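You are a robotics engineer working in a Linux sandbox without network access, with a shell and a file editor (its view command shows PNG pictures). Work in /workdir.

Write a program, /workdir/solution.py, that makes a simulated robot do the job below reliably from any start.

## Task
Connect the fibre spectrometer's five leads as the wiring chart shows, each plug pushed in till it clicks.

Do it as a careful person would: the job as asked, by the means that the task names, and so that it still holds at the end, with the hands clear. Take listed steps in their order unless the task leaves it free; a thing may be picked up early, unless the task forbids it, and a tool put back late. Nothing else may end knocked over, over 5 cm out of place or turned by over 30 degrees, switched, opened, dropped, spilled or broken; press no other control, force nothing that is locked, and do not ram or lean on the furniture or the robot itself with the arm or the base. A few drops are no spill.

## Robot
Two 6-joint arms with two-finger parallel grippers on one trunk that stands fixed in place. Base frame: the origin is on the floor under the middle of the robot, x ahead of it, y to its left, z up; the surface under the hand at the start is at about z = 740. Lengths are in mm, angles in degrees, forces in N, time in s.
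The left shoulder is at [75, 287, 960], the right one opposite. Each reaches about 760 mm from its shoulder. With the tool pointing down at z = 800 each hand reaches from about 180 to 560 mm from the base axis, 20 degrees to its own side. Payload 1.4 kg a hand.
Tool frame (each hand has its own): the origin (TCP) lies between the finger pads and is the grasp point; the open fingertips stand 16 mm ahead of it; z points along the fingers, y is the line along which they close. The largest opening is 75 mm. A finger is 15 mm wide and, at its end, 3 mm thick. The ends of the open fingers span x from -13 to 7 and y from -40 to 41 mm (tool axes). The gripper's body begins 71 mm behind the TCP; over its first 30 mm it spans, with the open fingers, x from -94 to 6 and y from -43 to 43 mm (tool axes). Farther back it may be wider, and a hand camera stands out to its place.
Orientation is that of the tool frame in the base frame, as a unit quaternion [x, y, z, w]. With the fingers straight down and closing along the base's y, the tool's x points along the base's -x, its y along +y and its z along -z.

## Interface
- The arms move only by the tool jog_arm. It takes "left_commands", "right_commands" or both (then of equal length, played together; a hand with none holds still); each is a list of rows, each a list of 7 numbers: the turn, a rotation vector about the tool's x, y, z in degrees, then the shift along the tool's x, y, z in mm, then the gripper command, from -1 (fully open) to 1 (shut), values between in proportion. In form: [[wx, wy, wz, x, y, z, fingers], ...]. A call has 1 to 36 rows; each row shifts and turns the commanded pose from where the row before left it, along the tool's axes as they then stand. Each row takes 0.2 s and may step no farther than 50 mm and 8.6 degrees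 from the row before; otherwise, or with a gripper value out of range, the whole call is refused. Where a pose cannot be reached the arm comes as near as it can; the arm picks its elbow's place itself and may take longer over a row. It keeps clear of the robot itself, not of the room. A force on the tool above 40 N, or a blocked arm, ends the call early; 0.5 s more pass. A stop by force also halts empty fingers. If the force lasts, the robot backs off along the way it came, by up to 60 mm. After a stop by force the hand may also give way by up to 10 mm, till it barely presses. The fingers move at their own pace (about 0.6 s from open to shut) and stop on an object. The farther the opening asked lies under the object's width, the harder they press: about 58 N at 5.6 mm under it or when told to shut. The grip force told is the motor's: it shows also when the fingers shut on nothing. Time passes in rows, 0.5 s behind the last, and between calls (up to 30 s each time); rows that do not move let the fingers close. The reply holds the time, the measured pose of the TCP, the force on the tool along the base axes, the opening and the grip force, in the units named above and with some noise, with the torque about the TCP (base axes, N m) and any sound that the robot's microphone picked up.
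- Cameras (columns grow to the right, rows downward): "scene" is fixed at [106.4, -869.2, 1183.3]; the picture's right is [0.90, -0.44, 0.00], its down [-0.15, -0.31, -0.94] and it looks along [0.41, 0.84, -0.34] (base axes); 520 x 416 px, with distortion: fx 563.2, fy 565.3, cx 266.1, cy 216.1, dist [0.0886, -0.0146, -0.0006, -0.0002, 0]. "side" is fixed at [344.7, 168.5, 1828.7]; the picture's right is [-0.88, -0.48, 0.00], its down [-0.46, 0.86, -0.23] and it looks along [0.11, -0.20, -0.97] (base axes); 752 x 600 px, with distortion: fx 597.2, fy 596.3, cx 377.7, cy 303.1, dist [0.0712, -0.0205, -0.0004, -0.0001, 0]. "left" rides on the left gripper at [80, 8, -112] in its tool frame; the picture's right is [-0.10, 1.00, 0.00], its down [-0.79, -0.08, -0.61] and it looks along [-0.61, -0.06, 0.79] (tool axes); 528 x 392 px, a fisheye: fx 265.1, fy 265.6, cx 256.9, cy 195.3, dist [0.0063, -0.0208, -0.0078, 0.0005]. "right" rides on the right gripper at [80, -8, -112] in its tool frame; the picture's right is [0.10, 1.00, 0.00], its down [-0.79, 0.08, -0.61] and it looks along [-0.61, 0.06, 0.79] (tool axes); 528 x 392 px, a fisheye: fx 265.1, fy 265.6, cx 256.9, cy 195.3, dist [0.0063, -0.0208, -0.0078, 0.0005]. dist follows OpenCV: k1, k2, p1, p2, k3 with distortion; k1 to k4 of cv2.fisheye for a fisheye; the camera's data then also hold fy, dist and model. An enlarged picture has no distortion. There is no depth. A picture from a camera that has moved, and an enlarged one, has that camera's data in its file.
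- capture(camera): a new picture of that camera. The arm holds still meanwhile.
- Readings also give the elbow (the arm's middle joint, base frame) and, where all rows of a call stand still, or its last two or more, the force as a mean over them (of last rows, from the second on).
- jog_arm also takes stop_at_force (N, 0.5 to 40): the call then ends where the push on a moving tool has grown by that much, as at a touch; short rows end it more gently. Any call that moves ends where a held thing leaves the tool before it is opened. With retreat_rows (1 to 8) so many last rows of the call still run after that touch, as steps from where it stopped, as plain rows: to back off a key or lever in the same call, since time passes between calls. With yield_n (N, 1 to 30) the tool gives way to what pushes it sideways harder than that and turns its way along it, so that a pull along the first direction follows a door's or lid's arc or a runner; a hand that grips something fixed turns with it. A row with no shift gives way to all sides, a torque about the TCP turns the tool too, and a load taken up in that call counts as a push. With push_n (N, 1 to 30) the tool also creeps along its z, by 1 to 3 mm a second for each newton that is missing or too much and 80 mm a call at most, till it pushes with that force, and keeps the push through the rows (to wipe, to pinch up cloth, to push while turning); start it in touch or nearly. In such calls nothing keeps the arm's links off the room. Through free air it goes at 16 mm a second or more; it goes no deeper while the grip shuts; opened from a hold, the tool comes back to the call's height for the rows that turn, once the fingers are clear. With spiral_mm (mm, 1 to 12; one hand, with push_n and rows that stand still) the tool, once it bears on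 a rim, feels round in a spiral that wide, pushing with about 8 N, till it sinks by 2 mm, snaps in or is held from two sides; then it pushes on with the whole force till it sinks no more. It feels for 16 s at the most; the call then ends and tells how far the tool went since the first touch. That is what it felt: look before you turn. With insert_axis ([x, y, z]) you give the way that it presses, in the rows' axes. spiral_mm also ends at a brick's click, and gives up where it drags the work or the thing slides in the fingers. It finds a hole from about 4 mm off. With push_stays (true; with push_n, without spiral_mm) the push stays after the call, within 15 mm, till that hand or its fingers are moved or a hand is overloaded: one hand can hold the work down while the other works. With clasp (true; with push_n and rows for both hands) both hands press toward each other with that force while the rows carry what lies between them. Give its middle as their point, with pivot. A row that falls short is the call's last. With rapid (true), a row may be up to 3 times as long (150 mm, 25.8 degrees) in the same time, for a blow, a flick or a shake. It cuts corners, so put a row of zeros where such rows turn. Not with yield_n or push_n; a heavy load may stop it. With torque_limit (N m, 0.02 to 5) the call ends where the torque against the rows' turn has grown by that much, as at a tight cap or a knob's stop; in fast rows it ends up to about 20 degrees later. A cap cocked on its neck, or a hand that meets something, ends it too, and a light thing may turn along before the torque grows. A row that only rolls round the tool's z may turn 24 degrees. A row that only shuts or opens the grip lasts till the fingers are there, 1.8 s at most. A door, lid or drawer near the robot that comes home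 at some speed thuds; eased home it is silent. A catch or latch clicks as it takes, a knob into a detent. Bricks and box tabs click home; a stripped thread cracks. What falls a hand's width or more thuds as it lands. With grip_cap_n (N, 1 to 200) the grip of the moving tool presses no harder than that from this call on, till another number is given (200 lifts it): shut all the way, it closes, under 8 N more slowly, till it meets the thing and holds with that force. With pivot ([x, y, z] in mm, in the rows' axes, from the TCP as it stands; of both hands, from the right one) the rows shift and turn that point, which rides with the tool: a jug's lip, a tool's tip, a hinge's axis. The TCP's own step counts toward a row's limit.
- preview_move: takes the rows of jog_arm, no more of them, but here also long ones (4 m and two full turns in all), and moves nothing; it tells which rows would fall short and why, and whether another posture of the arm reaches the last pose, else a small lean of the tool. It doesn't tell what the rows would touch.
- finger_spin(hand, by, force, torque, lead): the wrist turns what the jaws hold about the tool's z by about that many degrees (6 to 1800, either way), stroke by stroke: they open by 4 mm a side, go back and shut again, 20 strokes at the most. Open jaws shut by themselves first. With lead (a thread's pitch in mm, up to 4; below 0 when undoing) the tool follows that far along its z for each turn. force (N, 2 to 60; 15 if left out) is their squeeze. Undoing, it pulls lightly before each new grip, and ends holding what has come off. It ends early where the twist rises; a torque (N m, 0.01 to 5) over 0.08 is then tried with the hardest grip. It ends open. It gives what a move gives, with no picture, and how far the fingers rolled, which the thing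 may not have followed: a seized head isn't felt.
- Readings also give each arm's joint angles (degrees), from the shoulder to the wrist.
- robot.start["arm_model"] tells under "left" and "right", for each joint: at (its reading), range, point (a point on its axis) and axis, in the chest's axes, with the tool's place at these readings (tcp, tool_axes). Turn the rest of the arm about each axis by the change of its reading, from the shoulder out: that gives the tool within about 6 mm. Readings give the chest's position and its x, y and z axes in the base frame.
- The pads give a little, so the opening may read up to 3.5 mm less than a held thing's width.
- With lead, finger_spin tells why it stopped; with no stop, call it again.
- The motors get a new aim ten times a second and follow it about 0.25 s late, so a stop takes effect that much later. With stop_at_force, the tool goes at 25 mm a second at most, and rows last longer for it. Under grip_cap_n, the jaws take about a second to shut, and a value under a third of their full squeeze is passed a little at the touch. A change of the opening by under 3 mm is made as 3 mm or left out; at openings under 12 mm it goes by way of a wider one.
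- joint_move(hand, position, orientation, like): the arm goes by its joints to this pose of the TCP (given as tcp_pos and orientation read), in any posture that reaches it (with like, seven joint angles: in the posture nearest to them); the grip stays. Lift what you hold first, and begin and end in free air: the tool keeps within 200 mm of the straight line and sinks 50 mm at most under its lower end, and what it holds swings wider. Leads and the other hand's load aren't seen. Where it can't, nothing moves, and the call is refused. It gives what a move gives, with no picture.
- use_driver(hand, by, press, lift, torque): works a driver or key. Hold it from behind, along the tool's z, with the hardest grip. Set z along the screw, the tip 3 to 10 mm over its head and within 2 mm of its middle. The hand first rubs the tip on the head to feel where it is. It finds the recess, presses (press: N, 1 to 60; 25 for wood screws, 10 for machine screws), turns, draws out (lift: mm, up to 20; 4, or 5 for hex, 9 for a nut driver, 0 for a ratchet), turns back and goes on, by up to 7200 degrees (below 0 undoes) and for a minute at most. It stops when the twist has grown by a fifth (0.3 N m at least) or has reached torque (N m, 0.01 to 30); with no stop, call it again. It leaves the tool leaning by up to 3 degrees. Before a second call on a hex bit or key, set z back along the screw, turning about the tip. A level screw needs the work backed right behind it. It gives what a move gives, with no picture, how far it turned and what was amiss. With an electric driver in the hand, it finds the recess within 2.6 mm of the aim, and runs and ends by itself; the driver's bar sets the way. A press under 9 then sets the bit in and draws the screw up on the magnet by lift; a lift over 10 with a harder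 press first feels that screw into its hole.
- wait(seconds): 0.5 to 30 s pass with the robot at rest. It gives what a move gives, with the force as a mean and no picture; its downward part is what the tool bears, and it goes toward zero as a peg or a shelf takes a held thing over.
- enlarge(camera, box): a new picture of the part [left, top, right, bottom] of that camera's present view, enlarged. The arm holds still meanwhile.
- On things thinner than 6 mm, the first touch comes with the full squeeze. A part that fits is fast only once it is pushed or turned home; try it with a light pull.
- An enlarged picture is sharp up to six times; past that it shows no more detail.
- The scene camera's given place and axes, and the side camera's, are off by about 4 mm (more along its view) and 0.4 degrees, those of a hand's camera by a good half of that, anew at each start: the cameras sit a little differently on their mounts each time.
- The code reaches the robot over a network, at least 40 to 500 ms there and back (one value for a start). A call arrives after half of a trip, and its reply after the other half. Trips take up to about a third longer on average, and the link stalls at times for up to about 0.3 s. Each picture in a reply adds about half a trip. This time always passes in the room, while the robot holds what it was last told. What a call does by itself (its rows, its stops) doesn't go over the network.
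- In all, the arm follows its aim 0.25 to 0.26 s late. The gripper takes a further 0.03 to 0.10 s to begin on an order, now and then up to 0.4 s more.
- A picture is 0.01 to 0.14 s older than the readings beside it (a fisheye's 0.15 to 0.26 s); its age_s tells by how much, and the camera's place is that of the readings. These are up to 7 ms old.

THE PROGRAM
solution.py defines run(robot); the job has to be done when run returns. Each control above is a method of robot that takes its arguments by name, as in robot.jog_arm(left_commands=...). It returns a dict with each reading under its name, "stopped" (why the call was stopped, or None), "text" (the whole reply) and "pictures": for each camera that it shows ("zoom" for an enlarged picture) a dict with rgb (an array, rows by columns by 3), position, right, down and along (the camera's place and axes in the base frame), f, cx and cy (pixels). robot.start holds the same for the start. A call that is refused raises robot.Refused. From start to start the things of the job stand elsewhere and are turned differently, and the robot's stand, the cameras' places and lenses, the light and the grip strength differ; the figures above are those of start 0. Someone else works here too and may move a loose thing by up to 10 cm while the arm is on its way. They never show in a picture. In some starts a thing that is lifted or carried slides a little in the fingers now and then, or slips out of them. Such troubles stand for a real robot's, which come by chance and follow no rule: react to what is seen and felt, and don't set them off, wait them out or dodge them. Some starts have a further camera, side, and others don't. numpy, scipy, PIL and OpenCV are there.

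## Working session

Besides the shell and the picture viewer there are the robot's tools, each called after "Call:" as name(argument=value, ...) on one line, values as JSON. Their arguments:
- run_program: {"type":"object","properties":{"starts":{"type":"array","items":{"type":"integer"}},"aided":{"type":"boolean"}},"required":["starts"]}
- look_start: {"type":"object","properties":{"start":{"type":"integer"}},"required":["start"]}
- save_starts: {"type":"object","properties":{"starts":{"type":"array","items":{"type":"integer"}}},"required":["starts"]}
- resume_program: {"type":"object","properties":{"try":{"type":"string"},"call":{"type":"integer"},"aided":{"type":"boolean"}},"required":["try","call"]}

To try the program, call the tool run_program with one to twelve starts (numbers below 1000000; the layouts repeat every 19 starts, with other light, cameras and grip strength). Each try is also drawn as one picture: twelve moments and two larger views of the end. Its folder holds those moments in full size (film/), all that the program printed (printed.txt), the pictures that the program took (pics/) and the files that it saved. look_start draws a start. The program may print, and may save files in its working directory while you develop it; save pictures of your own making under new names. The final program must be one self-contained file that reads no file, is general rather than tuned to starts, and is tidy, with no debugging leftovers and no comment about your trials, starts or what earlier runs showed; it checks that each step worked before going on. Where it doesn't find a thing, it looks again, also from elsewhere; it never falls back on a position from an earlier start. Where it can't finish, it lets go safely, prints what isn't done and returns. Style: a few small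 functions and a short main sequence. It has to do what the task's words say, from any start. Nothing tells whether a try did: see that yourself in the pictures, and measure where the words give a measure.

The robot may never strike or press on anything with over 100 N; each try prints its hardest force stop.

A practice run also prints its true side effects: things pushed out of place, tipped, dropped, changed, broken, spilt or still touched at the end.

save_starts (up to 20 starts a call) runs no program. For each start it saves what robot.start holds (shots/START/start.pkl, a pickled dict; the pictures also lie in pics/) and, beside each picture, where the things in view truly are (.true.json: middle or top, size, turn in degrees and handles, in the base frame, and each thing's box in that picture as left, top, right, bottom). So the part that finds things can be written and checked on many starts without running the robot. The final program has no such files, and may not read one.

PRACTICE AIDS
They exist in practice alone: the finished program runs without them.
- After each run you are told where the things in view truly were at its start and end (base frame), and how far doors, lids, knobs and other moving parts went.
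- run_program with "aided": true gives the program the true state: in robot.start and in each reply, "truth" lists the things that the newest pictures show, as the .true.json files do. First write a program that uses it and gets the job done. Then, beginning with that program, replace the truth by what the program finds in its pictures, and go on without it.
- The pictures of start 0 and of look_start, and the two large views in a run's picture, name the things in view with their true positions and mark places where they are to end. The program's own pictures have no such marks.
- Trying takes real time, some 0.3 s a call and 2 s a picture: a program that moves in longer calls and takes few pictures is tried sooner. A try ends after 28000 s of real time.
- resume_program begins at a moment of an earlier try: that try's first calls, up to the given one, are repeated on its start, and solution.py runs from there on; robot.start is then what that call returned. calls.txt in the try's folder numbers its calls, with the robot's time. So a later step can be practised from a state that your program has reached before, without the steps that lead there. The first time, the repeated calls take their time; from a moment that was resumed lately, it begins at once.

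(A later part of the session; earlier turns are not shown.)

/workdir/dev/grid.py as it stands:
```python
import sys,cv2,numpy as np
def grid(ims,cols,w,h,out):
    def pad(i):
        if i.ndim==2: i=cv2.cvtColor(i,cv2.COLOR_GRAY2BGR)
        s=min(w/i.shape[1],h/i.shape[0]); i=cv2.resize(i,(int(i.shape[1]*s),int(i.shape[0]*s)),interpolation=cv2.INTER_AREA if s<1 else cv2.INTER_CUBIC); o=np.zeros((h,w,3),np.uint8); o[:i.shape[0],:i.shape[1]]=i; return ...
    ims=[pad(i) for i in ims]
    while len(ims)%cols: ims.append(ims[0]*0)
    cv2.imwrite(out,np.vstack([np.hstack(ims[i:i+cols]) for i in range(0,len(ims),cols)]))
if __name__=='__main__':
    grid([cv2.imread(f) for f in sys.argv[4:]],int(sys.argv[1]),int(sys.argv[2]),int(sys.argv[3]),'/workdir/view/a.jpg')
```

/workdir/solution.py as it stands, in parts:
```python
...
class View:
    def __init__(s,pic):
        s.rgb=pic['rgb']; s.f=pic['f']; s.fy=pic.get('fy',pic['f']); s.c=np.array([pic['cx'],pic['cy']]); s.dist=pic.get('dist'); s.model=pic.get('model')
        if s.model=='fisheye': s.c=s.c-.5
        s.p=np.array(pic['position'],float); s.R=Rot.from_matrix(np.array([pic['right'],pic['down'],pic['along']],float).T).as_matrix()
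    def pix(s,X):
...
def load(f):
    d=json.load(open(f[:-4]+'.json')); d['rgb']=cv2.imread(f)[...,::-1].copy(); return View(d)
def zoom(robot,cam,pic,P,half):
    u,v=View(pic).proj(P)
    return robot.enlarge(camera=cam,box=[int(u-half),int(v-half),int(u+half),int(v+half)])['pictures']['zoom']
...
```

View /workdir/view/a.png

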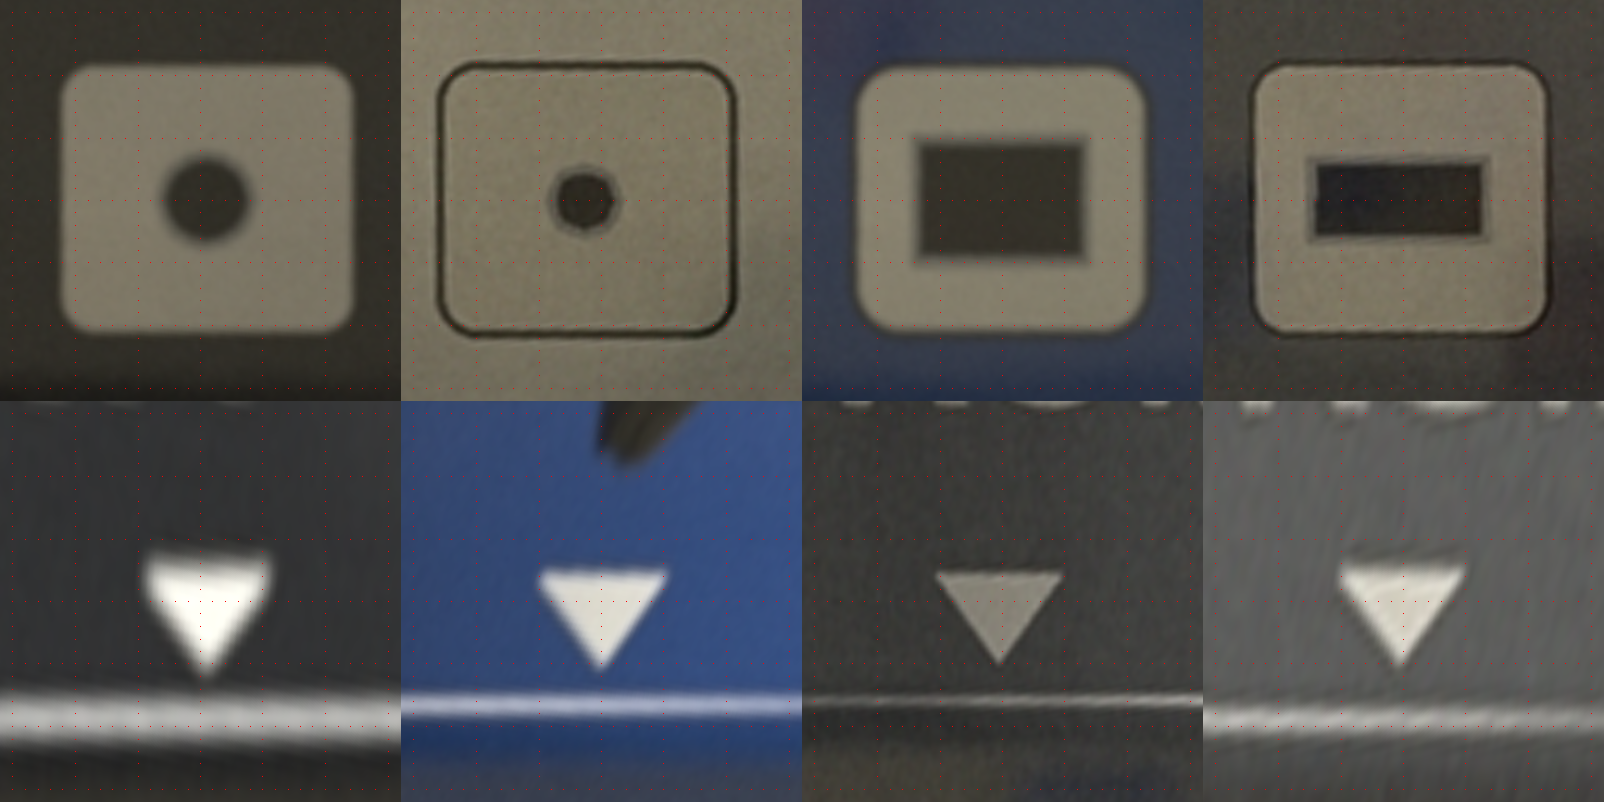

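```bash
mkdir -p /workdir/src && cd /workdir/src && cat > 10_core.py <<'E'
"""Connects the fibre spectrometer's five leads as the wiring chart shows.

The units are screwed down in one row, so their fronts serve as the reference for everything. The row frame has
its origin on the bench under the LIGHT socket, x into the units, y to the left and z up. Each hand camera finds
its own pose in that frame, and with it the error of its arm's readings. Lengths are in mm, angles in degrees.
"""
from collections import namedtuple
from itertools import product

import cv2
import numpy as np
from numpy.linalg import inv, norm
from scipy import ndimage
from scipy.spatial.transform import Rotation

Unit = namedtuple("Unit", "left right height colour")
Socket = namedtuple("Socket", "name y")

UNITS = [Unit(222, 126, 75, (50, 50, 48)), Unit(83, -83, 100, (50, 70, 115)), Unit(-123, -231, 85, (135, 135, 130)),
         Unit(-272, -438, 80, (68, 70, 72)), Unit(-480, -588, 75, (108, 110, 112))]
CHART = {
    "black": [Socket("power unit OUT", 160), Socket("light source POWER", 55)],
    "orange": [Socket("light source LIGHT", 0), Socket("sample sphere IN", -150)],
    "green": [Socket("light source SHUTTER", -55), Socket("spectrometer SYNC", -300)],
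    "blue": [Socket("sample sphere OUT", -205), Socket("spectrometer FIBRE", -355)],
    "red": [Socket("spectrometer DATA", -410), Socket("mini computer DATA", -520)],
}
HOLES = {"black": (6.8, 6.8, 3.4), "orange": (4.8, 4.8, 2.4), "green": (13.5, 9.5, 0), "blue": (4.8, 4.8, 2.4),
         "red": (13.5, 6, 0)}
SOCKET_Z = 40
BENCH_Z = 740


class Failed(Exception):
    """A step did not work."""


# ---------------------------------------------------------------- geometry

def frame(shift=(0, 0, 0), turn=(0, 0, 0)):
    """The pose with this origin and rotation vector."""
    pose = np.eye(4)
    pose[:3, :3] = cv2.Rodrigues(np.radians(np.array(turn, float)))[0]
    pose[:3, 3] = shift
    return pose


def nudge(six):
    return frame(six[:3], six[3:])


def between(a, b):
    """The nudge that takes pose a to pose b."""
    step = inv(a) @ b
    return np.r_[step[:3, 3], Rotation.from_matrix(step[:3, :3]).as_rotvec(degrees=True)]


def place(pose, points):
    return np.asarray(points, float) @ pose[:3, :3].T + pose[:3, 3]


def tool_pose(point, lean, yaw=0):
    """The tool at this point, its fingers leaning forward from straight down."""
    return frame(point, (0, 0, yaw)) @ frame(turn=(0, 180 - lean, 0))


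def jacobian(function, x):
    base = function(x)
    return np.stack([(function(x + step) - base) * 100 for step in np.eye(len(x)) / 100], -1)


def fit(misfit, covariance, scales=(10, 5, 2.5, 2.5, 2.5)):
    """Robust least squares with a prior about zero; misfit gives one row per measurement, in sigmas."""
    x, prior = np.zeros(len(covariance)), inv(covariance)
    for scale in scales:
        error, slope = misfit(x), jacobian(misfit, x)
        weight = 1 / (1 + (error ** 2).sum(1) / scale ** 2)
        information = prior + np.einsum("n,nki,nkj->ij", weight, slope, slope)
        x = x - np.linalg.solve(information, prior @ x + np.einsum("n,nki,nk->i", weight, slope, error))
    return x, inv(information)


def lattice(centre, right, down, width, height, pitch):
    """Points that cover a rectangle like the pixels of a picture."""
    across, along = (np.arange(-round(size / 2 / pitch), round(size / 2 / pitch) + 1) * pitch
                     for size in (width, height))
    return np.add(centre, across[None, :, None] * right + along[:, None, None] * down)


class View:
    """A hand camera's picture, with the pose of the camera."""

    def __init__(self, picture):
        self.rgb = picture["rgb"].astype(np.float32)
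        self.focal = np.array([picture["f"], picture.get("fy", picture["f"])])
        self.fisheye = picture["dist"] if picture.get("model") == "fisheye" else None
        self.centre = np.array([picture["cx"], picture["cy"]]) - 0.5
        self.pose = frame(picture["position"])
        axes = np.transpose([picture[axis] for axis in ("right", "down", "along")])
        self.pose[:3, :3] = Rotation.from_matrix(axes).as_matrix()

    def stretch(self, angle):
        return 1 + sum(k * angle ** (2 * i + 2) for i, k in enumerate(self.fisheye))

    def pixels(self, points, pose=None):
        local = place(inv(self.pose if pose is None else pose), points)
        if self.fisheye is None:
            return local[..., :2] / np.maximum(local[..., 2:], 1) * self.focal + self.centre
        radius = norm(local[..., :2], axis=-1, keepdims=True) + 1e-9
        angle = np.minimum(np.arctan2(radius, local[..., 2:]), 1.4)
        return local[..., :2] / radius * angle * self.stretch(angle) * self.focal + self.centre

    def shows(self, points):
        pixels = self.pixels(points)
        inside = ((pixels > 1) & (pixels < np.subtract(self.rgb.shape[1::-1], 2))).all(-1)
        return inside & (norm((pixels - self.centre) / self.focal, axis=-1) < (9 if self.fisheye is None else 0.88))

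    def colours(self, pixels):
        return cv2.remap(self.rgb, pixels.astype(np.float32), None, cv2.INTER_LINEAR, borderMode=cv2.BORDER_REPLICATE)

    def sample(self, points):
        return self.colours(self.pixels(points))


E
cat > 20_row.py <<'E'
# ---------------------------------------------------------------- finding the row of units

Mark = namedtuple("Mark", "centre down grey")
RIGHT, DOWN, NEARER = np.array([[0., -1, 0], [0, 0, -1], [-1, 0, 0]])
MARK_PITCH = 0.3


def rounded(y, z, width, height, radius, pitch):
    """How much of each pixel a rounded rectangle covers."""
    a, b = abs(y) - width / 2 + radius, abs(z) - height / 2 + radius
    distance = np.hypot(np.maximum(a, 0), np.maximum(b, 0)) + np.minimum(np.maximum(a, b), 0) - radius
    return np.clip(0.5 - distance / pitch, 0, 1)[..., None]


def draw_fronts(points, pitch):
    """The colours of the units' fronts, without their lettering."""
    y, z = points[..., 1], points[..., 2] - SOCKET_Z
    image = np.full(points.shape, 90.)
    for unit in UNITS:
        image[(y < unit.left) & (y > unit.right)] = unit.colour
    for colour, sockets in CHART.items():
        for socket, (shape, grey) in product(sockets, [((24.2, 22.2, 3.2), 40), ((23.2, 21.2, 2.8), 135),
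                                                       (HOLES[colour], 45)]):
            image += (grey - image) * rounded(y - socket.y, z, *shape, pitch)
    return image.astype(np.float32)


def known_marks():
    """Each socket's plate, and the arrow above it on the unit's top."""
    marks = []
    for socket in sum(CHART.values(), []):
        unit = next(unit for unit in UNITS if unit.right < socket.y < unit.left)
        centre = np.array([0, socket.y, SOCKET_Z])
        plate = draw_fronts(lattice(centre, RIGHT, DOWN, 29, 27, MARK_PITCH), MARK_PITCH)
        x, y, _ = np.moveaxis(lattice((9.5, 0, 0), RIGHT, NEARER, 18, 11, MARK_PITCH), -1, 0)
        arrow = ((x < 12.3) & (abs(y) < (x - 5) * 0.69)).astype(np.float32)
        marks += [Mark(centre, DOWN, plate.mean(-1)),
                  Mark(np.array([9.5, socket.y, unit.height]), NEARER, arrow if unit.colour[0] < 90 else -arrow)]
    return marks


def pixel_size(view, centre, down):
    """How many mm of a face one pixel covers, across and downward."""
    pixels = view.pixels([centre, centre + RIGHT, centre + down])
    return 1 / (norm(pixels[1:] - pixels[0], axis=1) + 1e-6)


def peak_offset(before, at, after):
    return (before - after) / (2 * np.minimum(before - 2 * at + after, -1e-9))


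def find_mark(view, mark, reach):
    """The pixel at which a mark shows, within reach mm of where it is expected, and how sure that is; or None."""
    size = pixel_size(view, mark.centre, mark.down)
    height, width = (np.array(mark.grey.shape) - 1) * MARK_PITCH
    corners = [mark.centre + a * width * RIGHT + b * height * mark.down for a, b in product((-.5, .5), repeat=2)]
    facing = (view.pose[:3, 3] - mark.centre) @ np.cross(mark.down, RIGHT) > 0
    if not facing or size.max() > height / 6 or not view.shows(corners).all():
        return None
    margin = round(reach / MARK_PITCH)
    border = 2 * margin * MARK_PITCH
    seen = view.sample(lattice(mark.centre, RIGHT, mark.down, width + border, height + border, MARK_PITCH))
    blur = 0.8 * size / MARK_PITCH
    pattern = cv2.GaussianBlur(mark.grey, (0, 0), sigmaX=blur[0], sigmaY=blur[1])
    match = cv2.matchTemplate(seen.mean(-1), pattern, cv2.TM_CCOEFF_NORMED)
    _, best, _, (column, row) = cv2.minMaxLoc(match)
    if best < 0.8 or not (0 < row < 2 * margin and 0 < column < 2 * margin):
        return None
    across = column - margin + peak_offset(*match[row, column - 1:column + 2])
    along = row - margin + peak_offset(*match[row - 1:row + 2, column])
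    pixel = view.pixels(mark.centre + (across * RIGHT + along * mark.down) * MARK_PITCH)
    return pixel, 0.15 + 0.08 / size.min() + 2 * (1 - best)


def locate(view, marks, covariance):
    """Corrects the view's pose by the marks in it. Gives the nudge, its covariance and how many marks agree."""
    guess, step, spread, agreeing = view.pose, np.zeros(6), covariance, 0
    centres = np.array([mark.centre for mark in marks])
    slope = jacobian(lambda six: place(guess @ nudge(six) @ inv(guess), centres), step)
    for _ in range(3):
        reach = np.clip(3 * np.sqrt(np.einsum("nki,ij,nkj->n", slope, spread, slope)), 2, 16)
        found = [(mark.centre, *hit) for mark, far in zip(marks, reach) if (hit := find_mark(view, mark, far))]
        if len(found) < 2:
            break
        points, pixels, sigmas = map(np.array, zip(*found))

        def misfit(six):
            return (view.pixels(points, guess @ nudge(six)) - pixels) / sigmas[:, None]
        step, spread = fit(misfit, covariance, (30, 10, 5, 2.5, 2.5))
        agreeing = int((norm(misfit(step), axis=1) < 3).sum())
        view.pose = guess @ nudge(step)
        view.found = (points, pixels, sigmas, misfit(step))  # DEV
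    return step, spread, agreeing


def search_unit(view, unit):
    """Likely poses of the camera in the row frame, the best first, from a view whose pose is in the base frame."""
    middle = np.array([0, (unit.left + unit.right) / 2, SOCKET_Z])

    def detail(image):
        return cv2.GaussianBlur(image, (0, 0), 1) - 0.7 * cv2.GaussianBlur(image, (0, 0), 8)
    pattern = detail(draw_fronts(lattice(middle, RIGHT, DOWN, 150, 36, 2), 2))
    guesses = []
    for x, roll in product(range(380, 660, 12), (-5, 0, 5)):
        rolled = frame((x, view.pose[1, 3], BENCH_Z + SOCKET_Z), (roll, 0, 0))
        points = lattice((0, 0, 0), RIGHT, DOWN, 640, 180, 2)
        match = cv2.matchTemplate(detail(view.sample(place(rolled, points))), pattern, cv2.TM_CCOEFF_NORMED)
        _, best, _, (column, row) = cv2.minMaxLoc(match)
        at = points[row + pattern.shape[0] // 2, column + pattern.shape[1] // 2]
        guesses.append((best, inv(rolled @ frame(at - middle)) @ view.pose))
    return [pose for _, pose in sorted(guesses, key=lambda guess: -guess[0])[:4]]


E
cat > 40_arm.py <<'E'
# ---------------------------------------------------------------- the arms

class Arm:
    """One arm: moves it in the row frame and keeps an estimate of how its readings are off.

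    The estimate has six joint offsets, six numbers for the base in the row frame, and six for the play that is
    left over at the hand, which is forgotten as the hand moves on.
    """
    JOINTS = [0, 1, 3, 4, 5, 6]
    PLAY = np.diag([1., 1, 1, 0.25, 0.25, 0.25]) ** 2

    def __init__(self, robot, side, marks):
        self.robot, self.side, self.marks = robot, side, marks
        self.sign = 1 if side == "left" else -1
        self.reply = robot.start
        model = robot.start["arm_model"][side]
        self.chest = frame(robot.start["chest position"])
        self.axes, self.points, self.zero, self.limits = (np.array(model[key])[self.JOINTS]
                                                          for key in ("axis", "point", "at", "range"))
        self.tool = frame(model["tcp"])
        self.tool[:3, :3] = Rotation.from_matrix(np.transpose(model["tool_axes"])).as_matrix()
        self.command, self.fingers = self.reading(), -1.
        self.mount = inv(self.reading()) @ View(robot.start["pictures"][side]).pose
        self.seat = np.eye(4)
        self.base = np.eye(4)
        self.errors = np.zeros(18)
        self.covariance = np.diag([1.5, 1.5, 1.5, 3, 3, 3, 40, 40, 8, 0.7, 1, 3, 1, 1, 1, 0.25, 0.25, 0.25]) ** 2

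    def read(self, name):
        return np.array(self.reply[f"{self.side}_{name}"])

    def reading(self):
        return frame(self.read("tcp_pos"), Rotation.from_quat(self.read("orientation")).as_rotvec(degrees=True))

    def angles(self):
        return self.read("joint angles")[self.JOINTS]

    def forward(self, angles):
        pose = self.chest
        for axis, point, angle in zip(self.axes, self.points, angles - self.zero):
            turn = frame(point, axis * angle)
            turn[:3, 3] -= turn[:3, :3] @ point
            pose = pose @ turn
        return pose @ self.tool

    def inverse(self, pose):
        """The joint angles that come nearest to a pose in the base frame."""
        angles = np.array([10., 25, 110, 10, 90, 0])
        for _ in range(25):
            def miss(trial):
                return between(pose, self.forward(trial)) * [1, 1, 1, 4, 4, 4]
            slope = jacobian(miss, angles)
            step = np.linalg.solve(slope.T @ slope + 0.02 * np.eye(6), slope.T @ miss(angles))
            angles = np.clip(angles - step * min(1, 25 / (norm(step) + 1e-9)), *self.limits.T)
            if norm(step) < 0.05:
                break
        return angles

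    def correction(self, angles, errors):
        """What takes a read pose to the true one in the row frame, apart from the play."""
        return self.base @ nudge(errors[6:12]) @ self.forward(angles + errors[:6]) @ inv(self.forward(angles))

    def pose(self):
        """The true pose of the tool."""
        return self.correction(self.angles(), self.errors) @ self.reading() @ nudge(self.errors[12:]) @ self.seat

    def reading_for(self, pose):
        """What the readings will be when the tool truly is at this pose."""
        pose = pose @ inv(nudge(self.errors[12:]) @ self.seat)
        reading = inv(self.correction(self.angles(), self.errors)) @ pose
        return inv(self.correction(self.inverse(reading), self.errors)) @ pose

    def send(self, *poses, pace=30, rest=0, **options):
        """Takes the commanded pose through these poses of the base frame, pace mm a row."""
        rows, before = [], self.reading()
        for pose in poses:
            whole = between(self.command, pose)
            for left in range(int(max(norm(whole[:3]) / pace, norm(whole[3:]) / 6)) + 1, 0, -1):
                step = between(self.command, pose) / left
                rows.append([*step[3:].tolist(), *step[:3].tolist(), self.fingers])
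                self.command = self.command @ nudge(step)
        rows += [[0] * 6 + [self.fingers]] * rest
        for first in range(0, len(rows), 36):
            self.reply = self.robot.jog_arm(**{f"{self.side}_commands": rows[first:first + 36]}, **options)
            if self.reply["stopped"]:
                self.command = self.reading()
                break
        kept = 0.97 * np.exp(-norm(between(before, self.reading()) * [1, 1, 1, 3, 3, 3]) / 150)
        fade = np.r_[np.ones(12), np.full(6, kept)]
        self.errors, self.covariance = self.errors * fade, self.covariance * np.outer(fade, fade)
        self.covariance[12:, 12:] += (1 - kept ** 2) * self.PLAY

    def move(self, *poses, **options):
        self.send(*map(self.reading_for, poses), **options)

    def picture(self, box=None):
        if box is None:
            return View(self.robot.capture(camera=self.side)["pictures"][self.side])
        return View(self.robot.enlarge(camera=self.side, box=box)["pictures"]["zoom"])

    def register(self, view, guess=None):
        """Gives a fresh view its true pose, and learns the arm's errors from it. Tells how many marks were seen."""
        tool, angles = view.pose @ inv(self.mount), self.angles()

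        def camera(errors):
            return self.correction(angles, errors) @ tool @ nudge(errors[12:]) @ self.mount
        view.pose = expected = camera(self.errors)
        slope = jacobian(lambda errors: between(expected, camera(errors)), self.errors)
        prior = slope @ self.covariance @ slope.T
        step, spread, agreeing = locate(view, self.marks, prior, guess)
        view.step, view.spread, view.agreeing, view.tool, view.angles = step, spread, agreeing, tool, angles  # DEV
        if agreeing >= 3:
            gain = self.covariance @ slope.T @ inv(prior)
            self.covariance = self.covariance - gain @ (prior - spread) @ gain.T
            for _ in range(3):
                self.errors = self.errors + gain @ (step - between(expected, camera(self.errors)))
        view.pose = camera(self.errors)
        return agreeing

    def find_row(self, unit, y):
        """Looks for a unit from y, and from beside that if need be, to get the first fix on the row."""
        for aside, x in ((0, 300), (80, 260), (-80, 330), (160, 300), (-160, 300)):
            self.send(tool_pose((x, y + aside, BENCH_Z + 190), 42), rest=2)
            view = self.picture()
            read = view.pose
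            for guess in search_unit(view, unit):
                self.base = frame((*-inv(guess @ inv(read))[:2, 3], -BENCH_Z))
                kept, view.pose = (self.errors, self.covariance), read
                if self.register(view, guess) >= 4:
                    return
                self.errors, self.covariance = kept
        raise Failed("the units were not found")


E
python3 - <<'E'
s=open('20_row.py').read()
s=s.replace('def locate(view, marks, covariance):','def locate(view, marks, covariance, hint=None):')
s=s.replace("    for _ in range(3):\n        reach","    if hint is not None:\n        view.pose = hint\n    for _ in range(3):\n        reach")
open('20_row.py','w').write(s)
E
cd /workdir && cat > dev/build.py <<'E'
import sys,glob,re
main=sys.argv[1] if len(sys.argv)>1 else None
src=''.join(open(f).read() for f in sorted(glob.glob('/workdir/src/[0-9]*.py')))
if main=='final':
    src=''.join(l for l in src.splitlines(True) if not l.rstrip().endswith('# DEV')).rstrip()+'\n'
else:
    open('/workdir/dev/lib.py','w').write(src+open('/workdir/dev/hooks.py').read())
    src+=open('/workdir/dev/hooks.py').read()+(open(main).read() if main else '')+open('/workdir/dev/rec.py').read()
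open('/workdir/solution.py','w').write(src)
E
cat > dev/hooks.py <<'E'

np.set_printoptions(suppress=True,precision=2,linewidth=200)
LOG=[]
CUR=[None]
def log(*a):
    r=CUR[0]
    LOG.append((f'[{r.n} {r.t:.0f}s] ' if r else '')+' '.join(str(round(x,2)) if isinstance(x,(float,np.floating)) else str(x) for x in a))
def dbg(*a,**k): pass
def truth(colour=None):
    r=CUR[0]
    return [(t['centre'],t['yaw']+90,t['tilt']) for t in (r.truth or []) if t['name']==f'{colour} plug']
E
cat > dev/rec.py <<'E'

import pickle as _pk, traceback as _tb, time as _tm
class _Rec:
    def __init__(s,robot):
        s.robot=robot; s.start=robot.start; s.Refused=robot.Refused; s.n=0; s.t=0; s.truth=robot.start.get('truth')
        s.f=open('rec.pkl','wb'); s.put('start',{},robot.start)
    def put(s,name,k,r):
        if isinstance(r,dict): r=dict(r,pictures={c:{a:b for a,b in p.items() if a!='rgb'} for c,p in r['pictures'].items()})
        _pk.dump((name,k,r),s.f); s.f.flush()
    def __getattr__(s,name):
        def call(**k):
            s.n+=1
            try: r=getattr(s.robot,name)(**k)
            except s.robot.Refused as e:
                s.put(name,k,str(e)); log('REFUSED',name,e); raise
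            s.put(name,k,r); s.t=r.get('clock',s.t); s.truth=r.get('truth')
            return r
        return call
_run=run
def run(robot):
    CUR[0]=r=_Rec(robot); t=_tm.time()
    try: _run(r)
    except Exception: log(_tb.format_exc()); print('CRASH',_tb.format_exc()[-600:])
    finally:
        log('real',_tm.time()-t,'cpu',_tm.process_time())
        open('log.txt','w').write('\n'.join(LOG)+'\n')
E
cat > dev/x_survey.py <<'E'
def box(view,P,h):
    u,v=view.pixels(P); u=np.clip(u,h,528-h); v=np.clip(v,h,392-h)
    return [int(u-h),int(v-h),int(u+h),int(v+h)]
def run(robot):
    marks=known_marks()
    L,R=Arm(robot,'left',marks),Arm(robot,'right',marks)
    R.send(tool_pose((300,-350,950),40))
    for a,unit in ((L,UNITS[1]),(R,UNITS[3])):
        a.find_row(unit,180 if a is L else float(inv(L.base)[1,3]-355))
        log(a.side,'base',a.base[:3,3],a.errors)
        y0=(unit.left+unit.right)/2
        for x,y,z,lean,yaw in ((-110,130,120,40,0),(-110,0,120,40,0),(-110,-130,120,40,-10),(-45,0,150,25,0),(-60,-120,150,30,0),(-45,120,150,25,0),(-60,55,55,40,0),(-140,0,60,40,25)):
            a.move(tool_pose((x,y0+a.sign*y,z),lean,yaw*a.sign),rest=2)
            v=a.picture(); n=a.register(v); log('fish',n,v.step,np.sqrt(np.diag(v.spread)))
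            z=a.picture(box(v,(0,y0+a.sign*y,45),80)); n=a.register(z); log(' zoom',n,z.step,z.focal[0])
        log(a.errors)
        a.move(tool_pose((-110,y0,60),10),rest=2)
        a.picture([167,80,347,260])
        a.send(tool_pose((300,a.sign*450,950),40))
E
python3 dev/build.py dev/x_survey.py; df -h /workdir | tail -1
```

```text
/dev/vda        252G  1.6G   80G   2% /
```

Call:
run_program(starts=[0,15,3,10])

```text
start 0: the program ran to its end; ended at 59 s after 59 calls; force stops 0; side effects: none; picture: runs/005_start0/film.png
truly, at the start (base frame, mm): power lead middle [400.0, 178.0, 743.0]; black plug middle [508.0, 245.0, 746.0], turned -81.0 degrees; black plug middle [524.0, 150.0, 746.0], turned -81.0 degrees; fibre lead middle [280.0, 120.0, 742.0]; orange plug middle [400.0, 169.0, 747.0], turned -89.0 degrees; orange plug middle [400.0, 73.0, 746.0], turned -89.0 degrees; shutter lead middle [383.0, -42.0, 743.0]; green plug middle [498.0, 15.0, 746.0], turned -85.0 degrees; green plug middle [506.0, -80.0, 746.0], turned -85.0 degrees; fibre lead middle [361.0, -239.0, 743.0]; blue plug middle [454.0, -148.0, 746.0], turned -67.0 degrees; blue plug middle [490.0, -236.0, 747.0], turned -69.0 degrees; data lead middle [384.0, -312.0, 743.0]; red plug middle [507.0, -286.0, 746.0], turned -97.0 degrees; red plug middle [492.0, -380.0, 746.0], turned -99.0 degrees
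truly, at the end (base frame, mm): power lead middle [400.0, 178.0, 743.0]; black plug middle [508.0, 245.0, 746.0], turned -81.0 degrees; black plug middle [524.0, 150.0, 746.0], turned -81.0 degrees; fibre lead middle [280.0, 120.0, 742.0]; orange plug middle [400.0, 169.0, 747.0], turned -89.0 degrees; orange plug middle [400.0, 73.0, 746.0], turned -89.0 degrees; shutter lead middle [383.0, -42.0, 743.0]; green plug middle [498.0, 15.0, 746.0], turned -85.0 degrees; green plug middle [506.0, -80.0, 746.0], turned -85.0 degrees; fibre lead middle [361.0, -239.0, 743.0]; blue plug middle [454.0, -148.0, 746.0], turned -67.0 degrees; blue plug middle [490.0, -236.0, 747.0], turned -69.0 degrees; data lead middle [384.0, -312.0, 743.0]; red plug middle [507.0, -286.0, 746.0], turned -97.0 degrees; red plug middle [492.0, -380.0, 746.0], turned -99.0 degrees

start 15: the program ran to its end; ended at 76 s after 59 calls; force stops 0; side effects: none; picture: runs/005_start15/film.png
truly, at the start (base frame, mm): power lead middle [294.0, 145.0, 743.0]; black plug middle [414.0, 187.0, 746.0], turned -93.0 degrees; black plug middle [409.0, 92.0, 746.0], turned -93.0 degrees; fibre lead middle [286.0, -31.0, 743.0]; orange plug middle [385.0, 52.0, 746.0], turned -72.0 degrees; orange plug middle [415.0, -40.0, 746.0], turned -72.0 degrees; shutter lead middle [258.0, -105.0, 744.0]; green plug middle [345.0, -14.0, 746.0], turned -65.0 degrees; green plug middle [389.0, -98.0, 746.0], turned -66.0 degrees; fibre lead middle [308.0, -200.0, 743.0]; blue plug middle [427.0, -155.0, 746.0], turned -88.0 degrees; blue plug middle [429.0, -251.0, 746.0], turned -89.0 degrees; data lead middle [265.0, -386.0, 743.0]; red plug middle [392.0, -375.0, 746.0],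 turned -107.0 degrees; red plug middle [363.0, -467.0, 746.0], turned -107.0 degrees
truly, at the end (base frame, mm): power lead middle [294.0, 145.0, 743.0]; black plug middle [414.0, 187.0, 746.0], turned -93.0 degrees; black plug middle [409.0, 92.0, 746.0], turned -93.0 degrees; fibre lead middle [286.0, -31.0, 743.0]; orange plug middle [385.0, 52.0, 746.0], turned -72.0 degrees; orange plug middle [415.0, -40.0, 746.0], turned -72.0 degrees; shutter lead middle [258.0, -105.0, 744.0]; green plug middle [345.0, -14.0, 746.0], turned -65.0 degrees; green plug middle [389.0, -98.0, 746.0], turned -66.0 degrees; fibre lead middle [308.0, -200.0, 743.0]; blue plug middle [427.0, -155.0, 746.0], turned -88.0 degrees; blue plug middle [429.0, -251.0, 746.0], turned -89.0 degrees; data lead middle [265.0, -386.0, 743.0]; red plug middle [392.0, -375.0, 746.0], turned -107.0 degrees; red plug middle [363.0, -467.0, 746.0], turned -107.0 degrees

start 3: the program ran to its end; ended at 79 s after 59 calls; force stops 0; side effects: none; picture: runs/005_start3/film.png
truly, at the start (base frame, mm): power lead middle [280.0, 371.0, 742.0]; black plug middle [375.0, 455.0, 746.0], turned -72.0 degrees; black plug middle [406.0, 364.0, 746.0], turned -73.0 degrees; fibre lead middle [257.0, 262.0, 741.0]; orange plug middle [387.0, 262.0, 746.0], turned -108.0 degrees; orange plug middle [350.0, 175.0, 746.0], turned -112.0 degrees; shutter lead middle [325.0, -3.0, 743.0]; green plug middle [412.0, 92.0, 746.0], turned -65.0 degrees; green plug middle [453.0, 5.0, 746.0], turned -65.0 degrees; fibre lead middle [324.0, -84.0, 743.0]; blue plug middle [453.0, -72.0, 747.0], turned -105.0 degrees; blue plug middle [425.0, -164.0, 746.0], turned -106.0 degrees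; data lead middle [412.0, -231.0, 743.0]; red plug middle [537.0, -214.0, 746.0], turned -105.0 degrees; red plug middle [513.0, -307.0, 746.0], turned -105.0 degrees
truly, at the end (base frame, mm): power lead middle [280.0, 371.0, 742.0]; black plug middle [375.0, 455.0, 746.0], turned -72.0 degrees; black plug middle [406.0, 364.0, 746.0], turned -73.0 degrees; fibre lead middle [257.0, 262.0, 741.0]; orange plug middle [387.0, 262.0, 746.0], turned -108.0 degrees; orange plug middle [350.0, 175.0, 746.0], turned -112.0 degrees; shutter lead middle [325.0, -3.0, 743.0]; green plug middle [412.0, 92.0, 746.0], turned -65.0 degrees; green plug middle [453.0, 5.0, 746.0], turned -65.0 degrees; fibre lead middle [324.0, -84.0, 743.0]; blue plug middle [453.0, -72.0, 747.0], turned -105.0 degrees; blue plug middle [425.0, -164.0, 746.0], turned -106.0 degrees; data lead middle [412.0, -231.0, 743.0]; red plug middle [537.0, -214.0, 746.0], turned -105.0 degrees; red plug middle [513.0, -307.0, 746.0], turned -105.0 degrees

start 10: the program ran to its end; ended at 59 s after 59 calls; force stops 0; side effects: none; picture: runs/005_start10/film.png
truly, at the start (base frame, mm): power lead middle [395.0, 266.0, 743.0]; black plug middle [458.0, 376.0, 746.0], turned -52.0 degrees; black plug middle [517.0, 301.0, 746.0], turned -52.0 degrees; fibre lead middle [341.0, 192.0, 743.0]; orange plug middle [443.0, 271.0, 746.0], turned -74.0 degrees; orange plug middle [469.0, 179.0, 746.0], turned -74.0 degrees; shutter lead middle [420.0, 80.0, 743.0]; green plug middle [549.0, 84.0, 746.0], turned -110.0 degrees; green plug middle [517.0, -6.0, 746.0], turned -110.0 degrees; fibre lead middle [393.0, -53.0, 743.0]; blue plug middle [519.0, -83.0, 746.0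], turned -125.0 degrees; blue plug middle [464.0, -162.0, 746.0], turned -125.0 degrees; data lead middle [312.0, -291.0, 743.0]; red plug middle [424.0, -232.0, 746.0], turned -84.0 degrees; red plug middle [433.0, -327.0, 746.0], turned -84.0 degrees
truly, at the end (base frame, mm): power lead middle [395.0, 266.0, 743.0]; black plug middle [458.0, 376.0, 746.0], turned -52.0 degrees; black plug middle [517.0, 301.0, 746.0], turned -52.0 degrees; fibre lead middle [341.0, 192.0, 743.0]; orange plug middle [443.0, 271.0, 746.0], turned -74.0 degrees; orange plug middle [469.0, 179.0, 746.0], turned -74.0 degrees; shutter lead middle [420.0, 80.0, 743.0]; green plug middle [549.0, 84.0, 746.0], turned -110.0 degrees; green plug middle [517.0, -6.0, 746.0], turned -110.0 degrees; fibre lead middle [393.0, -53.0, 743.0]; blue plug middle [519.0, -83.0, 746.0], turned -125.0 degrees; blue plug middle [464.0, -162.0, 746.0], turned -125.0 degrees; data lead middle [312.0, -291.0, 743.0]; red plug middle [424.0, -232.0, 746.0], turned -84.0 degrees; red plug middle [433.0, -327.0, 746.0], turned -84.0 degrees
```

```bash
cd /workdir && sed 's/  */ /g' runs/005_start15/log.txt | head -20; grep -h -v -e fish -e zoom runs/005_start*/log.txt | sed 's/  */ /g'; du -sh runs/005_start0
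cat > dev/replay.py <<'E'
import pickle,cv2,sys,os,numpy as np
def calls(d):
    out=[]
    with open(d+'/rec.pkl','rb') as f:
        while True:
            try: out.append(pickle.load(f))
            except EOFError: return out
def withpics(d,i,r):
    r=dict(r,pictures={c:dict(p,rgb=cv2.imread(f'{d}/pics/{i:03d}_{c}.png')[...,::-1].copy()) for c,p in r['pictures'].items()}); return r
class End(BaseException): pass
class Replay:
    class Refused(Exception): pass
    def __init__(s,d,stop=10**9):
        s.d=d; s.c=calls(d); s.start=withpics(d,0,s.c[0][2]); s.n=0; s.t=0; s.truth=None; s.stop=stop
    def __getattr__(s,name):
        def call(**k):
            s.n+=1
            if s.n>=min(len(s.c),s.stop): raise End('end')
            n,k0,r=s.c[s.n]
            if n!=name: raise End(f'diverged at {s.n}: {name} vs {n}')
            if isinstance(r,str): raise s.Refused(r)
            s.t=r.get('clock',s.t); s.truth=r.get('truth')
            return withpics(s.d,s.n,r)
        return call
def module(path):
    import types; m=types.ModuleType('sol'); exec(compile(open(path).read(),path,'exec'),m.__dict__); return m
def replay(d,m,stop=10**9):
    m.CUR[0]=r=Replay(d,stop)
    try: m._run(r)
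    except End as e: m.log(e)
    return r
E
cat > dev/cal1.py <<'E'
from replay import *
import glob
from scipy.optimize import least_squares
np.set_printoptions(suppress=True,precision=2,linewidth=200)
G=[]
for d in sorted(glob.glob('/workdir/runs/005_*')):
    m=module(d+'/solution.py'); reg=m.Arm.register; V=[]
    def r2(s,v,g=None):
        n=reg(s,v,g); V.append(v); v.side=s.side; return n
    m.Arm.register=r2; replay(d,m)
    for a,b in zip(V,V[1:]):
        if b.fisheye is None and hasattr(b,'found'): G.append((a,b))
C=np.array([k.centre for k in m.known_marks()])
def res(g,x,s):
    out=[]
    for v in g:
        P,px,sg,e=v.found; ok=np.linalg.norm(e,axis=1)<6; i=np.linalg.norm(P[:,None]-C,axis=2).argmin(1)
        P=P+s[:60].reshape(20,3)[i]
        out.append((((v.pixels(P,g[1].pose@m.nudge(x))+(s[60:62] if v.fisheye is None else s[62:64])-px)/sg[:,None])[ok]).ravel())
    return np.concatenate(out)
H=np.diag(1/np.r_[np.tile([.3,.3,.3,2,.3,2],10),1,1,1,1]**2); b=np.zeros(64); s=np.zeros(64); RR=[]
for g in G:
    r=res(g,np.zeros(6),s); A=m.jacobian(lambda x:res(g,x,s),np.zeros(6)); B=m.jacobian(lambda s:res(g,np.zeros(6),s),s)
    Q=np.eye(len(r))-A@np.linalg.inv(A.T@A+np.eye(6)*.2)@A.T; H+=B.T@Q@B; b+=B.T@Q@r; RR.append((Q,r,B))
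s=-np.linalg.solve(H,b); print(len(G)); print(s[:60].reshape(10,6),s[60:])
print(np.std(np.concatenate([Q@r for Q,r,B in RR])),np.std(np.concatenate([Q@(r+B@s) for Q,r,B in RR])))
E
cd dev; time python3 cal1.py
```

```text
[3 5s] left base [-464. -70.03 -740. ] [ 0.07 0.49 0.53 1.32 0.53 -1.11 6.82 -7.93 -1.41 0.09 0.22 -0.54 0.01 -0. 0.02 -0.01 0. 0.01]
[5 8s] fish 5 [ 0.33 6.28 3.2 0.94 -0.16 -0.33] [1.17 4.19 1.41 0.94 0.24 0.12]
[6 8s] zoom 3 [-0.34 -1.64 -0.39 -0.33 0.04 -0.03] 763.1
[8 11s] fish 7 [ 0.34 -0.22 0.04 0.13 -0.15 0.23] [0.68 3.42 0.87 0.75 0.12 0.07]
[9 11s] zoom 5 [-0.35 -1.42 -0.17 -0.27 0.04 0.02] 768.1
[11 15s] fish 9 [1.02 0.58 0.93 0.12 0.1 0.21] [0.68 2.36 0.6 0.52 0.1 0.13]
[12 15s] zoom 2 [-0.79 -2.56 -0.76 -0.55 0.1 0.14] 755.9
[14 18s] fish 11 [-0. 0.11 -0.37 -0.08 0.07 0.01] [0.48 1.18 0.39 0.31 0.1 0.05]
[15 18s] zoom 6 [-0.36 -0.15 -0.02 -0.03 0.06 0.02] 714.0
[17 22s] fish 14 [-0.62 -0.33 -0.65 0.02 -0.16 0.15] [0.41 0.92 0.31 0.22 0.07 0.04]
[18 22s] zoom 4 [-0.09 -0.09 -0.02 -0.01 0.01 -0. ] 716.4
[20 26s] fish 9 [ 0.54 -0.05 0.09 0.06 0.09 -0.04] [0.67 0.92 0.44 0.23 0.15 0.06]
[21 26s] zoom 4 [-0.18 0.16 0.19 0.06 0.01 -0.02] 715.9
[23 29s] fish 4 [-0.42 0.44 -0.11 -0.04 -0.11 -0.01] [0.65 0.95 0.32 0.27 0.15 0.07]
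[24 29s] zoom 0 [0. 0. 0. 0. 0. 0.] 817.5
[26 32s] fish 3 [-0.85 0.31 -0.6 0.01 -0.19 -0.1 ] [1.03 1.31 0.65 0.27 0.21 0.14]
[27 32s] zoom 2 [-0.22 0.01 0.11 0.06 0.01 -0.05] 779.4
[27 32s] [ 0.06 0.79 -0.3 3.05 -0.73 -1.48 29.91 -11.86 -3.61 0.1 -0.68 0.43 -0.05 -0.96 -0.59 0.21 0. 0.05]
[32 42s] right base [-476. -91.08 -740. ] [-0.01 0.79 1.06 1.99 1.81 -1.42 17.28 11.69 -3.78 -0.05 0.59 0.54 0.03 0.01 0.05 0.01 0.01 -0.01]
[34 45s] fish 5 [ 2.52 10.6 5.87 1.27 0.05 1.26] [1.2 3.76 1.35 0.84 0.24 0.12]
[3 4s] left base [-560. -143.6 -740. ] [ 0.16 -0.34 -0.38 -0.79 0.2 -0.78 -0.57 11.03 1.26 -0.02 -0.2 -0.57 -0.01 0.01 -0.01 0. -0.01 0.01]
[27 25s] [-0.01 0.92 0.04 -2.13 -0.34 -0.98 7.16 11.83 4.48 0.1 -0.65 -0.05 -0.48 -0.3 -0.28 0.06 -0.07 -0.04]
[32 33s] right base [-548. -128.9 -740. ] [ 0.22 -0.29 -0.35 -0.5 0.64 -1.42 -9.14 -6.79 1.58 -0.07 -0.32 0.55 -0.01 -0. -0.02 0. -0.01 -0.01]
[56 53s] [ -0.62 0.01 -0.27 -1.78 0.52 -1.93 -20.8 -10.6 -2.45 -0.28 -0.12 0.94 -0.52 1.33 0.55 -0.04 0.03 0.06]
[59 59s] real 53.3 cpu 3.5
[3 5s] left base [-560. -186.9 -740. ] [ 0.18 0.24 0.29 0.71 -0.39 -0.99 5. 8.06 -0.73 -0.04 0.15 -0.8 0.01 0.01 0.01 0. 0. 0.01]
[27 25s] [ 0.33 1.11 0.21 0.78 -1.98 -1.81 28.29 4.04 1.56 0.04 -0.75 0.83 -0.55 0.1 0.05 -0.04 -0.03 -0.06]
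[32 33s] right base [-560. -159.33 -740. ] [ -0.25 -0.68 -0.56 -2.68 -2.35 3.59 -4.89 -14.66 -0.58 0.34 -0.03 -1.25 0.01 -0.01 0. -0.02 -0. 0.03]
[56 53s] [ 0.59 0.1 -0.83 -3.63 -1.98 4.31 -10.84 -28.3 -2.32 -0.22 0.16 -1.46 -0.31 0.96 0.21 0.04 0.01 0.14]
[59 59s] real 54.17 cpu 3.49
[3 5s] left base [-464. -70.03 -740. ] [ 0.07 0.49 0.53 1.32 0.53 -1.11 6.82 -7.93 -1.41 0.09 0.22 -0.54 0.01 -0. 0.02 -0.01 0. 0.01]
[27 32s] [ 0.06 0.79 -0.3 3.05 -0.73 -1.48 29.91 -11.86 -3.61 0.1 -0.68 0.43 -0.05 -0.96 -0.59 0.21 0. 0.05]
[32 42s] right base [-476. -91.08 -740. ] [-0.01 0.79 1.06 1.99 1.81 -1.42 17.28 11.69 -3.78 -0.05 0.59 0.54 0.03 0.01 0.05 0.01 0.01 -0.01]
[56 70s] [-0.41 -0.55 0.24 6.27 1.29 -1.39 38.76 8.86 -4.24 -0.25 0.21 0.53 -0.25 1.85 0.58 0.02 -0. -0.03]
[59 76s] real 61.7 cpu 3.48
[3 5s] left base [-560. -232.8 -740. ] [-0.04 -0.12 -0.16 -0.29 0.42 0.06 -2.74 -2.46 0.56 0.04 -0.11 0.21 -0. -0. -0.01 -0. -0. -0. ]
[27 33s] [-0.28 0.22 -0.63 0.39 0.44 0.62 -3.11 0.63 1.13 0.07 -0.19 -0.57 0.77 -2.09 -0.46 0.23 0.02 0.22]
[32 43s] right base [-560. -228.3 -740. ] [-0.02 -0.39 -0.42 -1.01 0.45 0.3 -1.38 -2.93 1.13 0.02 -0.19 -0.15 -0.01 -0. -0.01 -0. -0.01 0. ]
[56 71s] [ 0.15 0.71 -0.26 -1.89 0.29 1. -1.08 -11.46 7.51 -0.27 -0.18 0.06 -0.54 1.78 0.51 -0.01 0. 0.06]
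[59 79s] real 63.67 cpu 3.48
17M	runs/005_start0[ WARN:0@0.986] global loadsave.cpp:275 findDecoder imread_('/workdir/runs/005_start0/pics/005_left.png'): can't open/read file: check file path/integrity
Traceback (most recent call last):
  File "/workdir/dev/cal1.py", line 10, in <module>
    m.Arm.register=r2; replay(d,m)
                       ~~~~~~^^^^^
  File "/workdir/dev/replay.py", line 29, in replay
    try: m._run(r)
         ~~~~~~^^^
  File "/workdir/runs/005_start0/solution.py", line 398, in run
    v=a.picture(); n=a.register(v); log('fish',n,v.step,np.sqrt(np.diag(v.spread)))
  File "/workdir/runs/005_start0/solution.py", line 337, in picture
    return View(self.robot.capture(camera=self.side)["pictures"][self.side])
                ~~~~~~~~~~~~~~~~~~^^^^^^^^^^^^^^^^^^
  File "/workdir/dev/replay.py", line 23, in call
    return withpics(s.d,s.n,r)
  File "/workdir/dev/replay.py", line 9, in withpics
    r=dict(r,pictures={c:dict(p,rgb=cv2.imread(f'{d}/pics/{i:03d}_{c}.png')[...,::-1].copy()) for c,p in r['pictures'].items()}); return r
                                    ~~~~~~~~~~~~~~~~~~~~~~~~~~~~~~~~~~~~~~~^^^^^^^^^^
TypeError: 'NoneType' object is not subscriptable

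real	0m1.136s
user	0m1.228s
sys	0m0.060s
```

```bash
cd /workdir/dev && ls ../runs/005_start0/pics/*.png | sed -n '5,10p' && python3 - <<'E'
s=open('replay.py').read()
s=s.replace("            except EOFError: return out","""            except EOFError: break
    n=-1
    for _,_,r in out:
        if isinstance(r,dict) and r['pictures']: n+=1; r['_n']=n
    return out""").replace("{i:03d}","{r[\"_n\"]:03d}")
open('replay.py','w').write(s)
E
time python3 cal1.py
```

```text
../runs/005_start0/pics/003_left.png
../runs/005_start0/pics/006_left.png
../runs/005_start0/pics/007_zoom.png
../runs/005_start0/pics/009_left.png
../runs/005_start0/pics/010_zoom.png
../runs/005_start0/pics/012_left.png[ WARN:0@0.353] global loadsave.cpp:275 findDecoder imread_('/workdir/runs/005_start0/pics/001_left.png'): can't open/read file: check file path/integrity
Traceback (most recent call last):
  File "/workdir/dev/cal1.py", line 10, in <module>
    m.Arm.register=r2; replay(d,m)
                       ~~~~~~^^^^^
  File "/workdir/dev/replay.py", line 33, in replay
    try: m._run(r)
         ~~~~~~^^^
  File "/workdir/runs/005_start0/solution.py", line 393, in run
    a.find_row(unit,180 if a is L else float(inv(L.base)[1,3]-355))
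    ~~~~~~~~~~^^^^^^^^^^^^^^^^^^^^^^^^^^^^^^^^^^^^^^^^^^^^^^^^^^^^^
  File "/workdir/runs/005_start0/solution.py", line 363, in find_row
    view = self.picture()
  File "/workdir/runs/005_start0/solution.py", line 337, in picture
    return View(self.robot.capture(camera=self.side)["pictures"][self.side])
                ~~~~~~~~~~~~~~~~~~^^^^^^^^^^^^^^^^^^
  File "/workdir/dev/replay.py", line 27, in call
    return withpics(s.d,s.n,r)
  File "/workdir/dev/replay.py", line 13, in withpics
    r=dict(r,pictures={c:dict(p,rgb=cv2.imread(f'{d}/pics/{r["_n"]:03d}_{c}.png')[...,::-1].copy()) for c,p in r['pictures'].items()}); return r
                                    ~~~~~~~~~~~~~~~~~~~~~~~~~~~~~~~~~~~~~~~~~~~~~^^^^^^^^^^
TypeError: 'NoneType' object is not subscriptable

real	0m0.576s
user	0m0.727s
sys	0m0.036s
```

```bash
cd /workdir/dev && head -8 ../runs/005_start0/calls.txt; tail -2 ../runs/005_start0/calls.txt; ls ../runs/005_start0/pics/*.png | wc -l; ls ../runs/005_start0/pics/ | tail -2; python3 - <<'E'
s=open('replay.py').read()
s=s.replace("    n=-1\n","    n=-1; ids=sorted({int(f.split('_')[0]) for f in os.listdir(d+'/pics')})\n").replace("r['_n']=n","r['_n']=ids[min(n,len(ids)-1)]")
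open('replay.py','w').write(s)
E
time python3 cal1.py
```

```text
1 2.0 s jog_arm
2 4.5 s jog_arm
3 4.6 s capture
4 7.6 s jog_arm
5 7.7 s capture
6 7.9 s enlarge
7 10.0 s jog_arm
8 10.1 s capture
58 56.3 s enlarge
59 59.2 s jog_arm
40
067_zoom.json
067_zoom.png
56
[[ 0.05  0.05  0.07 -0.19  0.02  0.17]
 [ 0.05 -0.01 -0.02 -0.23  0.01  0.16]
 [ 0.04 -0.11  0.   -0.   -0.07  0.04]
 [-0.07 -0.27 -0.06 -0.25 -0.25  0.06]
 [ 0.01 -0.17 -0.1   0.11 -0.11 -0.02]
 [-0.09 -0.18  0.02 -0.15 -0.19  0.05]
 [-0.08  0.72 -0.04 -0.36  0.75  0.11]
 [ 0.04 -0.15  0.04 -0.08 -0.1   0.04]
 [ 0.06 -0.07 -0.02 -0.02 -0.03  0.03]
 [ 0.1   0.03  0.03  0.2   0.03 -0.04]] [1.02 0.94 0.18 0.15]
0.7770240531505918 0.401497277736157
real	0m14.163s
user	0m14.000s
sys	0m0.320s
```

```bash
cd /workdir/dev && cat > col.py <<'E'
from cam import *
import pickle,glob
np.set_printoptions(suppress=True,precision=2,linewidth=200)
# hue/sat histogram of the hand pictures after balancing on the bench
tiles=[]
for s in range(20):
    d=pickle.load(open(f'../shots/{s}/start.pkl','rb'))
    for c in ('left','right'):
        im=d['pictures'][c]['rgb'].astype(np.float32); g=im.mean(-1)
        w=np.median(im[g>np.percentile(g,80)],0)
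        if c=='left': print(w,end=' ')
        tiles.append(d['pictures'][c]['rgb'][20:240,60:460,::-1])
from grid import grid
grid(tiles[1:40:2][:16],4,400,220,'../view/b.jpg')
print()
fs=sorted(glob.glob('../runs/004_start0/pics/*zoom.png'))
k=528/450
for f,pts in ((fs[0],[(260,190),(220,100),(100,150),(175,170)]),(fs[3],[(210,280),(160,150),(80,80),(80,380)]),(fs[4],[(230,190),(210,100),(310,90),(100,230)]),(fs[7],[(210,290),(175,160),(80,80),(80,380)]),(fs[8],[(215,190),(150,100),(285,90),(80,200)]),(fs[11],[(230,280),(145,160),(80,80),(80,380)]),(fs[12],[(205,190),(160,100),(260,90),(80,240)]),(fs[15],[(220,270),(160,160),(80,80),(80,380)])):
    im=cv2.blur(cv2.imread(f),(5,5))[...,::-1]; print([im[int(y*k),int(x*k)].tolist() for x,y in pts])
ims=[]
for d in sorted(glob.glob('../runs/005_*')):
    fs=sorted(glob.glob(d+'/pics/*zoom.png')); ims+=[cv2.imread(fs[8])[100:400],cv2.imread(fs[-1])[100:400]]
grid(ims,4,400,228,'../view/a.jpg')
cv2.imwrite('../view/a.jpg',np.vstack([cv2.imread('../view/b.jpg'),cv2.imread('../view/a.jpg')]))
E
python3 col.py
```

```text
[233. 223. 193.] [218. 203. 174.] [199. 190. 167.] [220. 209. 183.] [200. 191. 167.] [174. 166. 146.] [229. 219. 192.] [217. 206. 183.] [178. 165. 139.] [207. 201. 178.] [215. 204. 174.] [174. 167. 145.] [196. 179. 152.] [197. 190. 170.] [184. 188. 173.] [198. 193. 173.] [212. 199. 176.] [207. 194. 166.] [209. 199. 173.] [201. 187. 160.] 
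[[88, 31, 27], [108, 31, 24], [97, 90, 74], [98, 91, 75]]
[[60, 39, 34], [125, 44, 34], [200, 188, 157], [56, 50, 40]]
[[37, 53, 89], [29, 51, 95], [59, 56, 48], [203, 192, 161]]
[[51, 53, 65], [48, 69, 114], [232, 221, 184], [50, 47, 39]]
[[32, 59, 35], [18, 50, 22], [48, 49, 41], [124, 118, 98]]
[[45, 56, 43], [35, 63, 34], [165, 157, 133], [43, 41, 33]]
[[28, 27, 26], [26, 24, 22], [64, 60, 50], [162, 154, 131]]
[[40, 39, 38], [48, 45, 38], [213, 204, 176], [65, 61, 50]]
```

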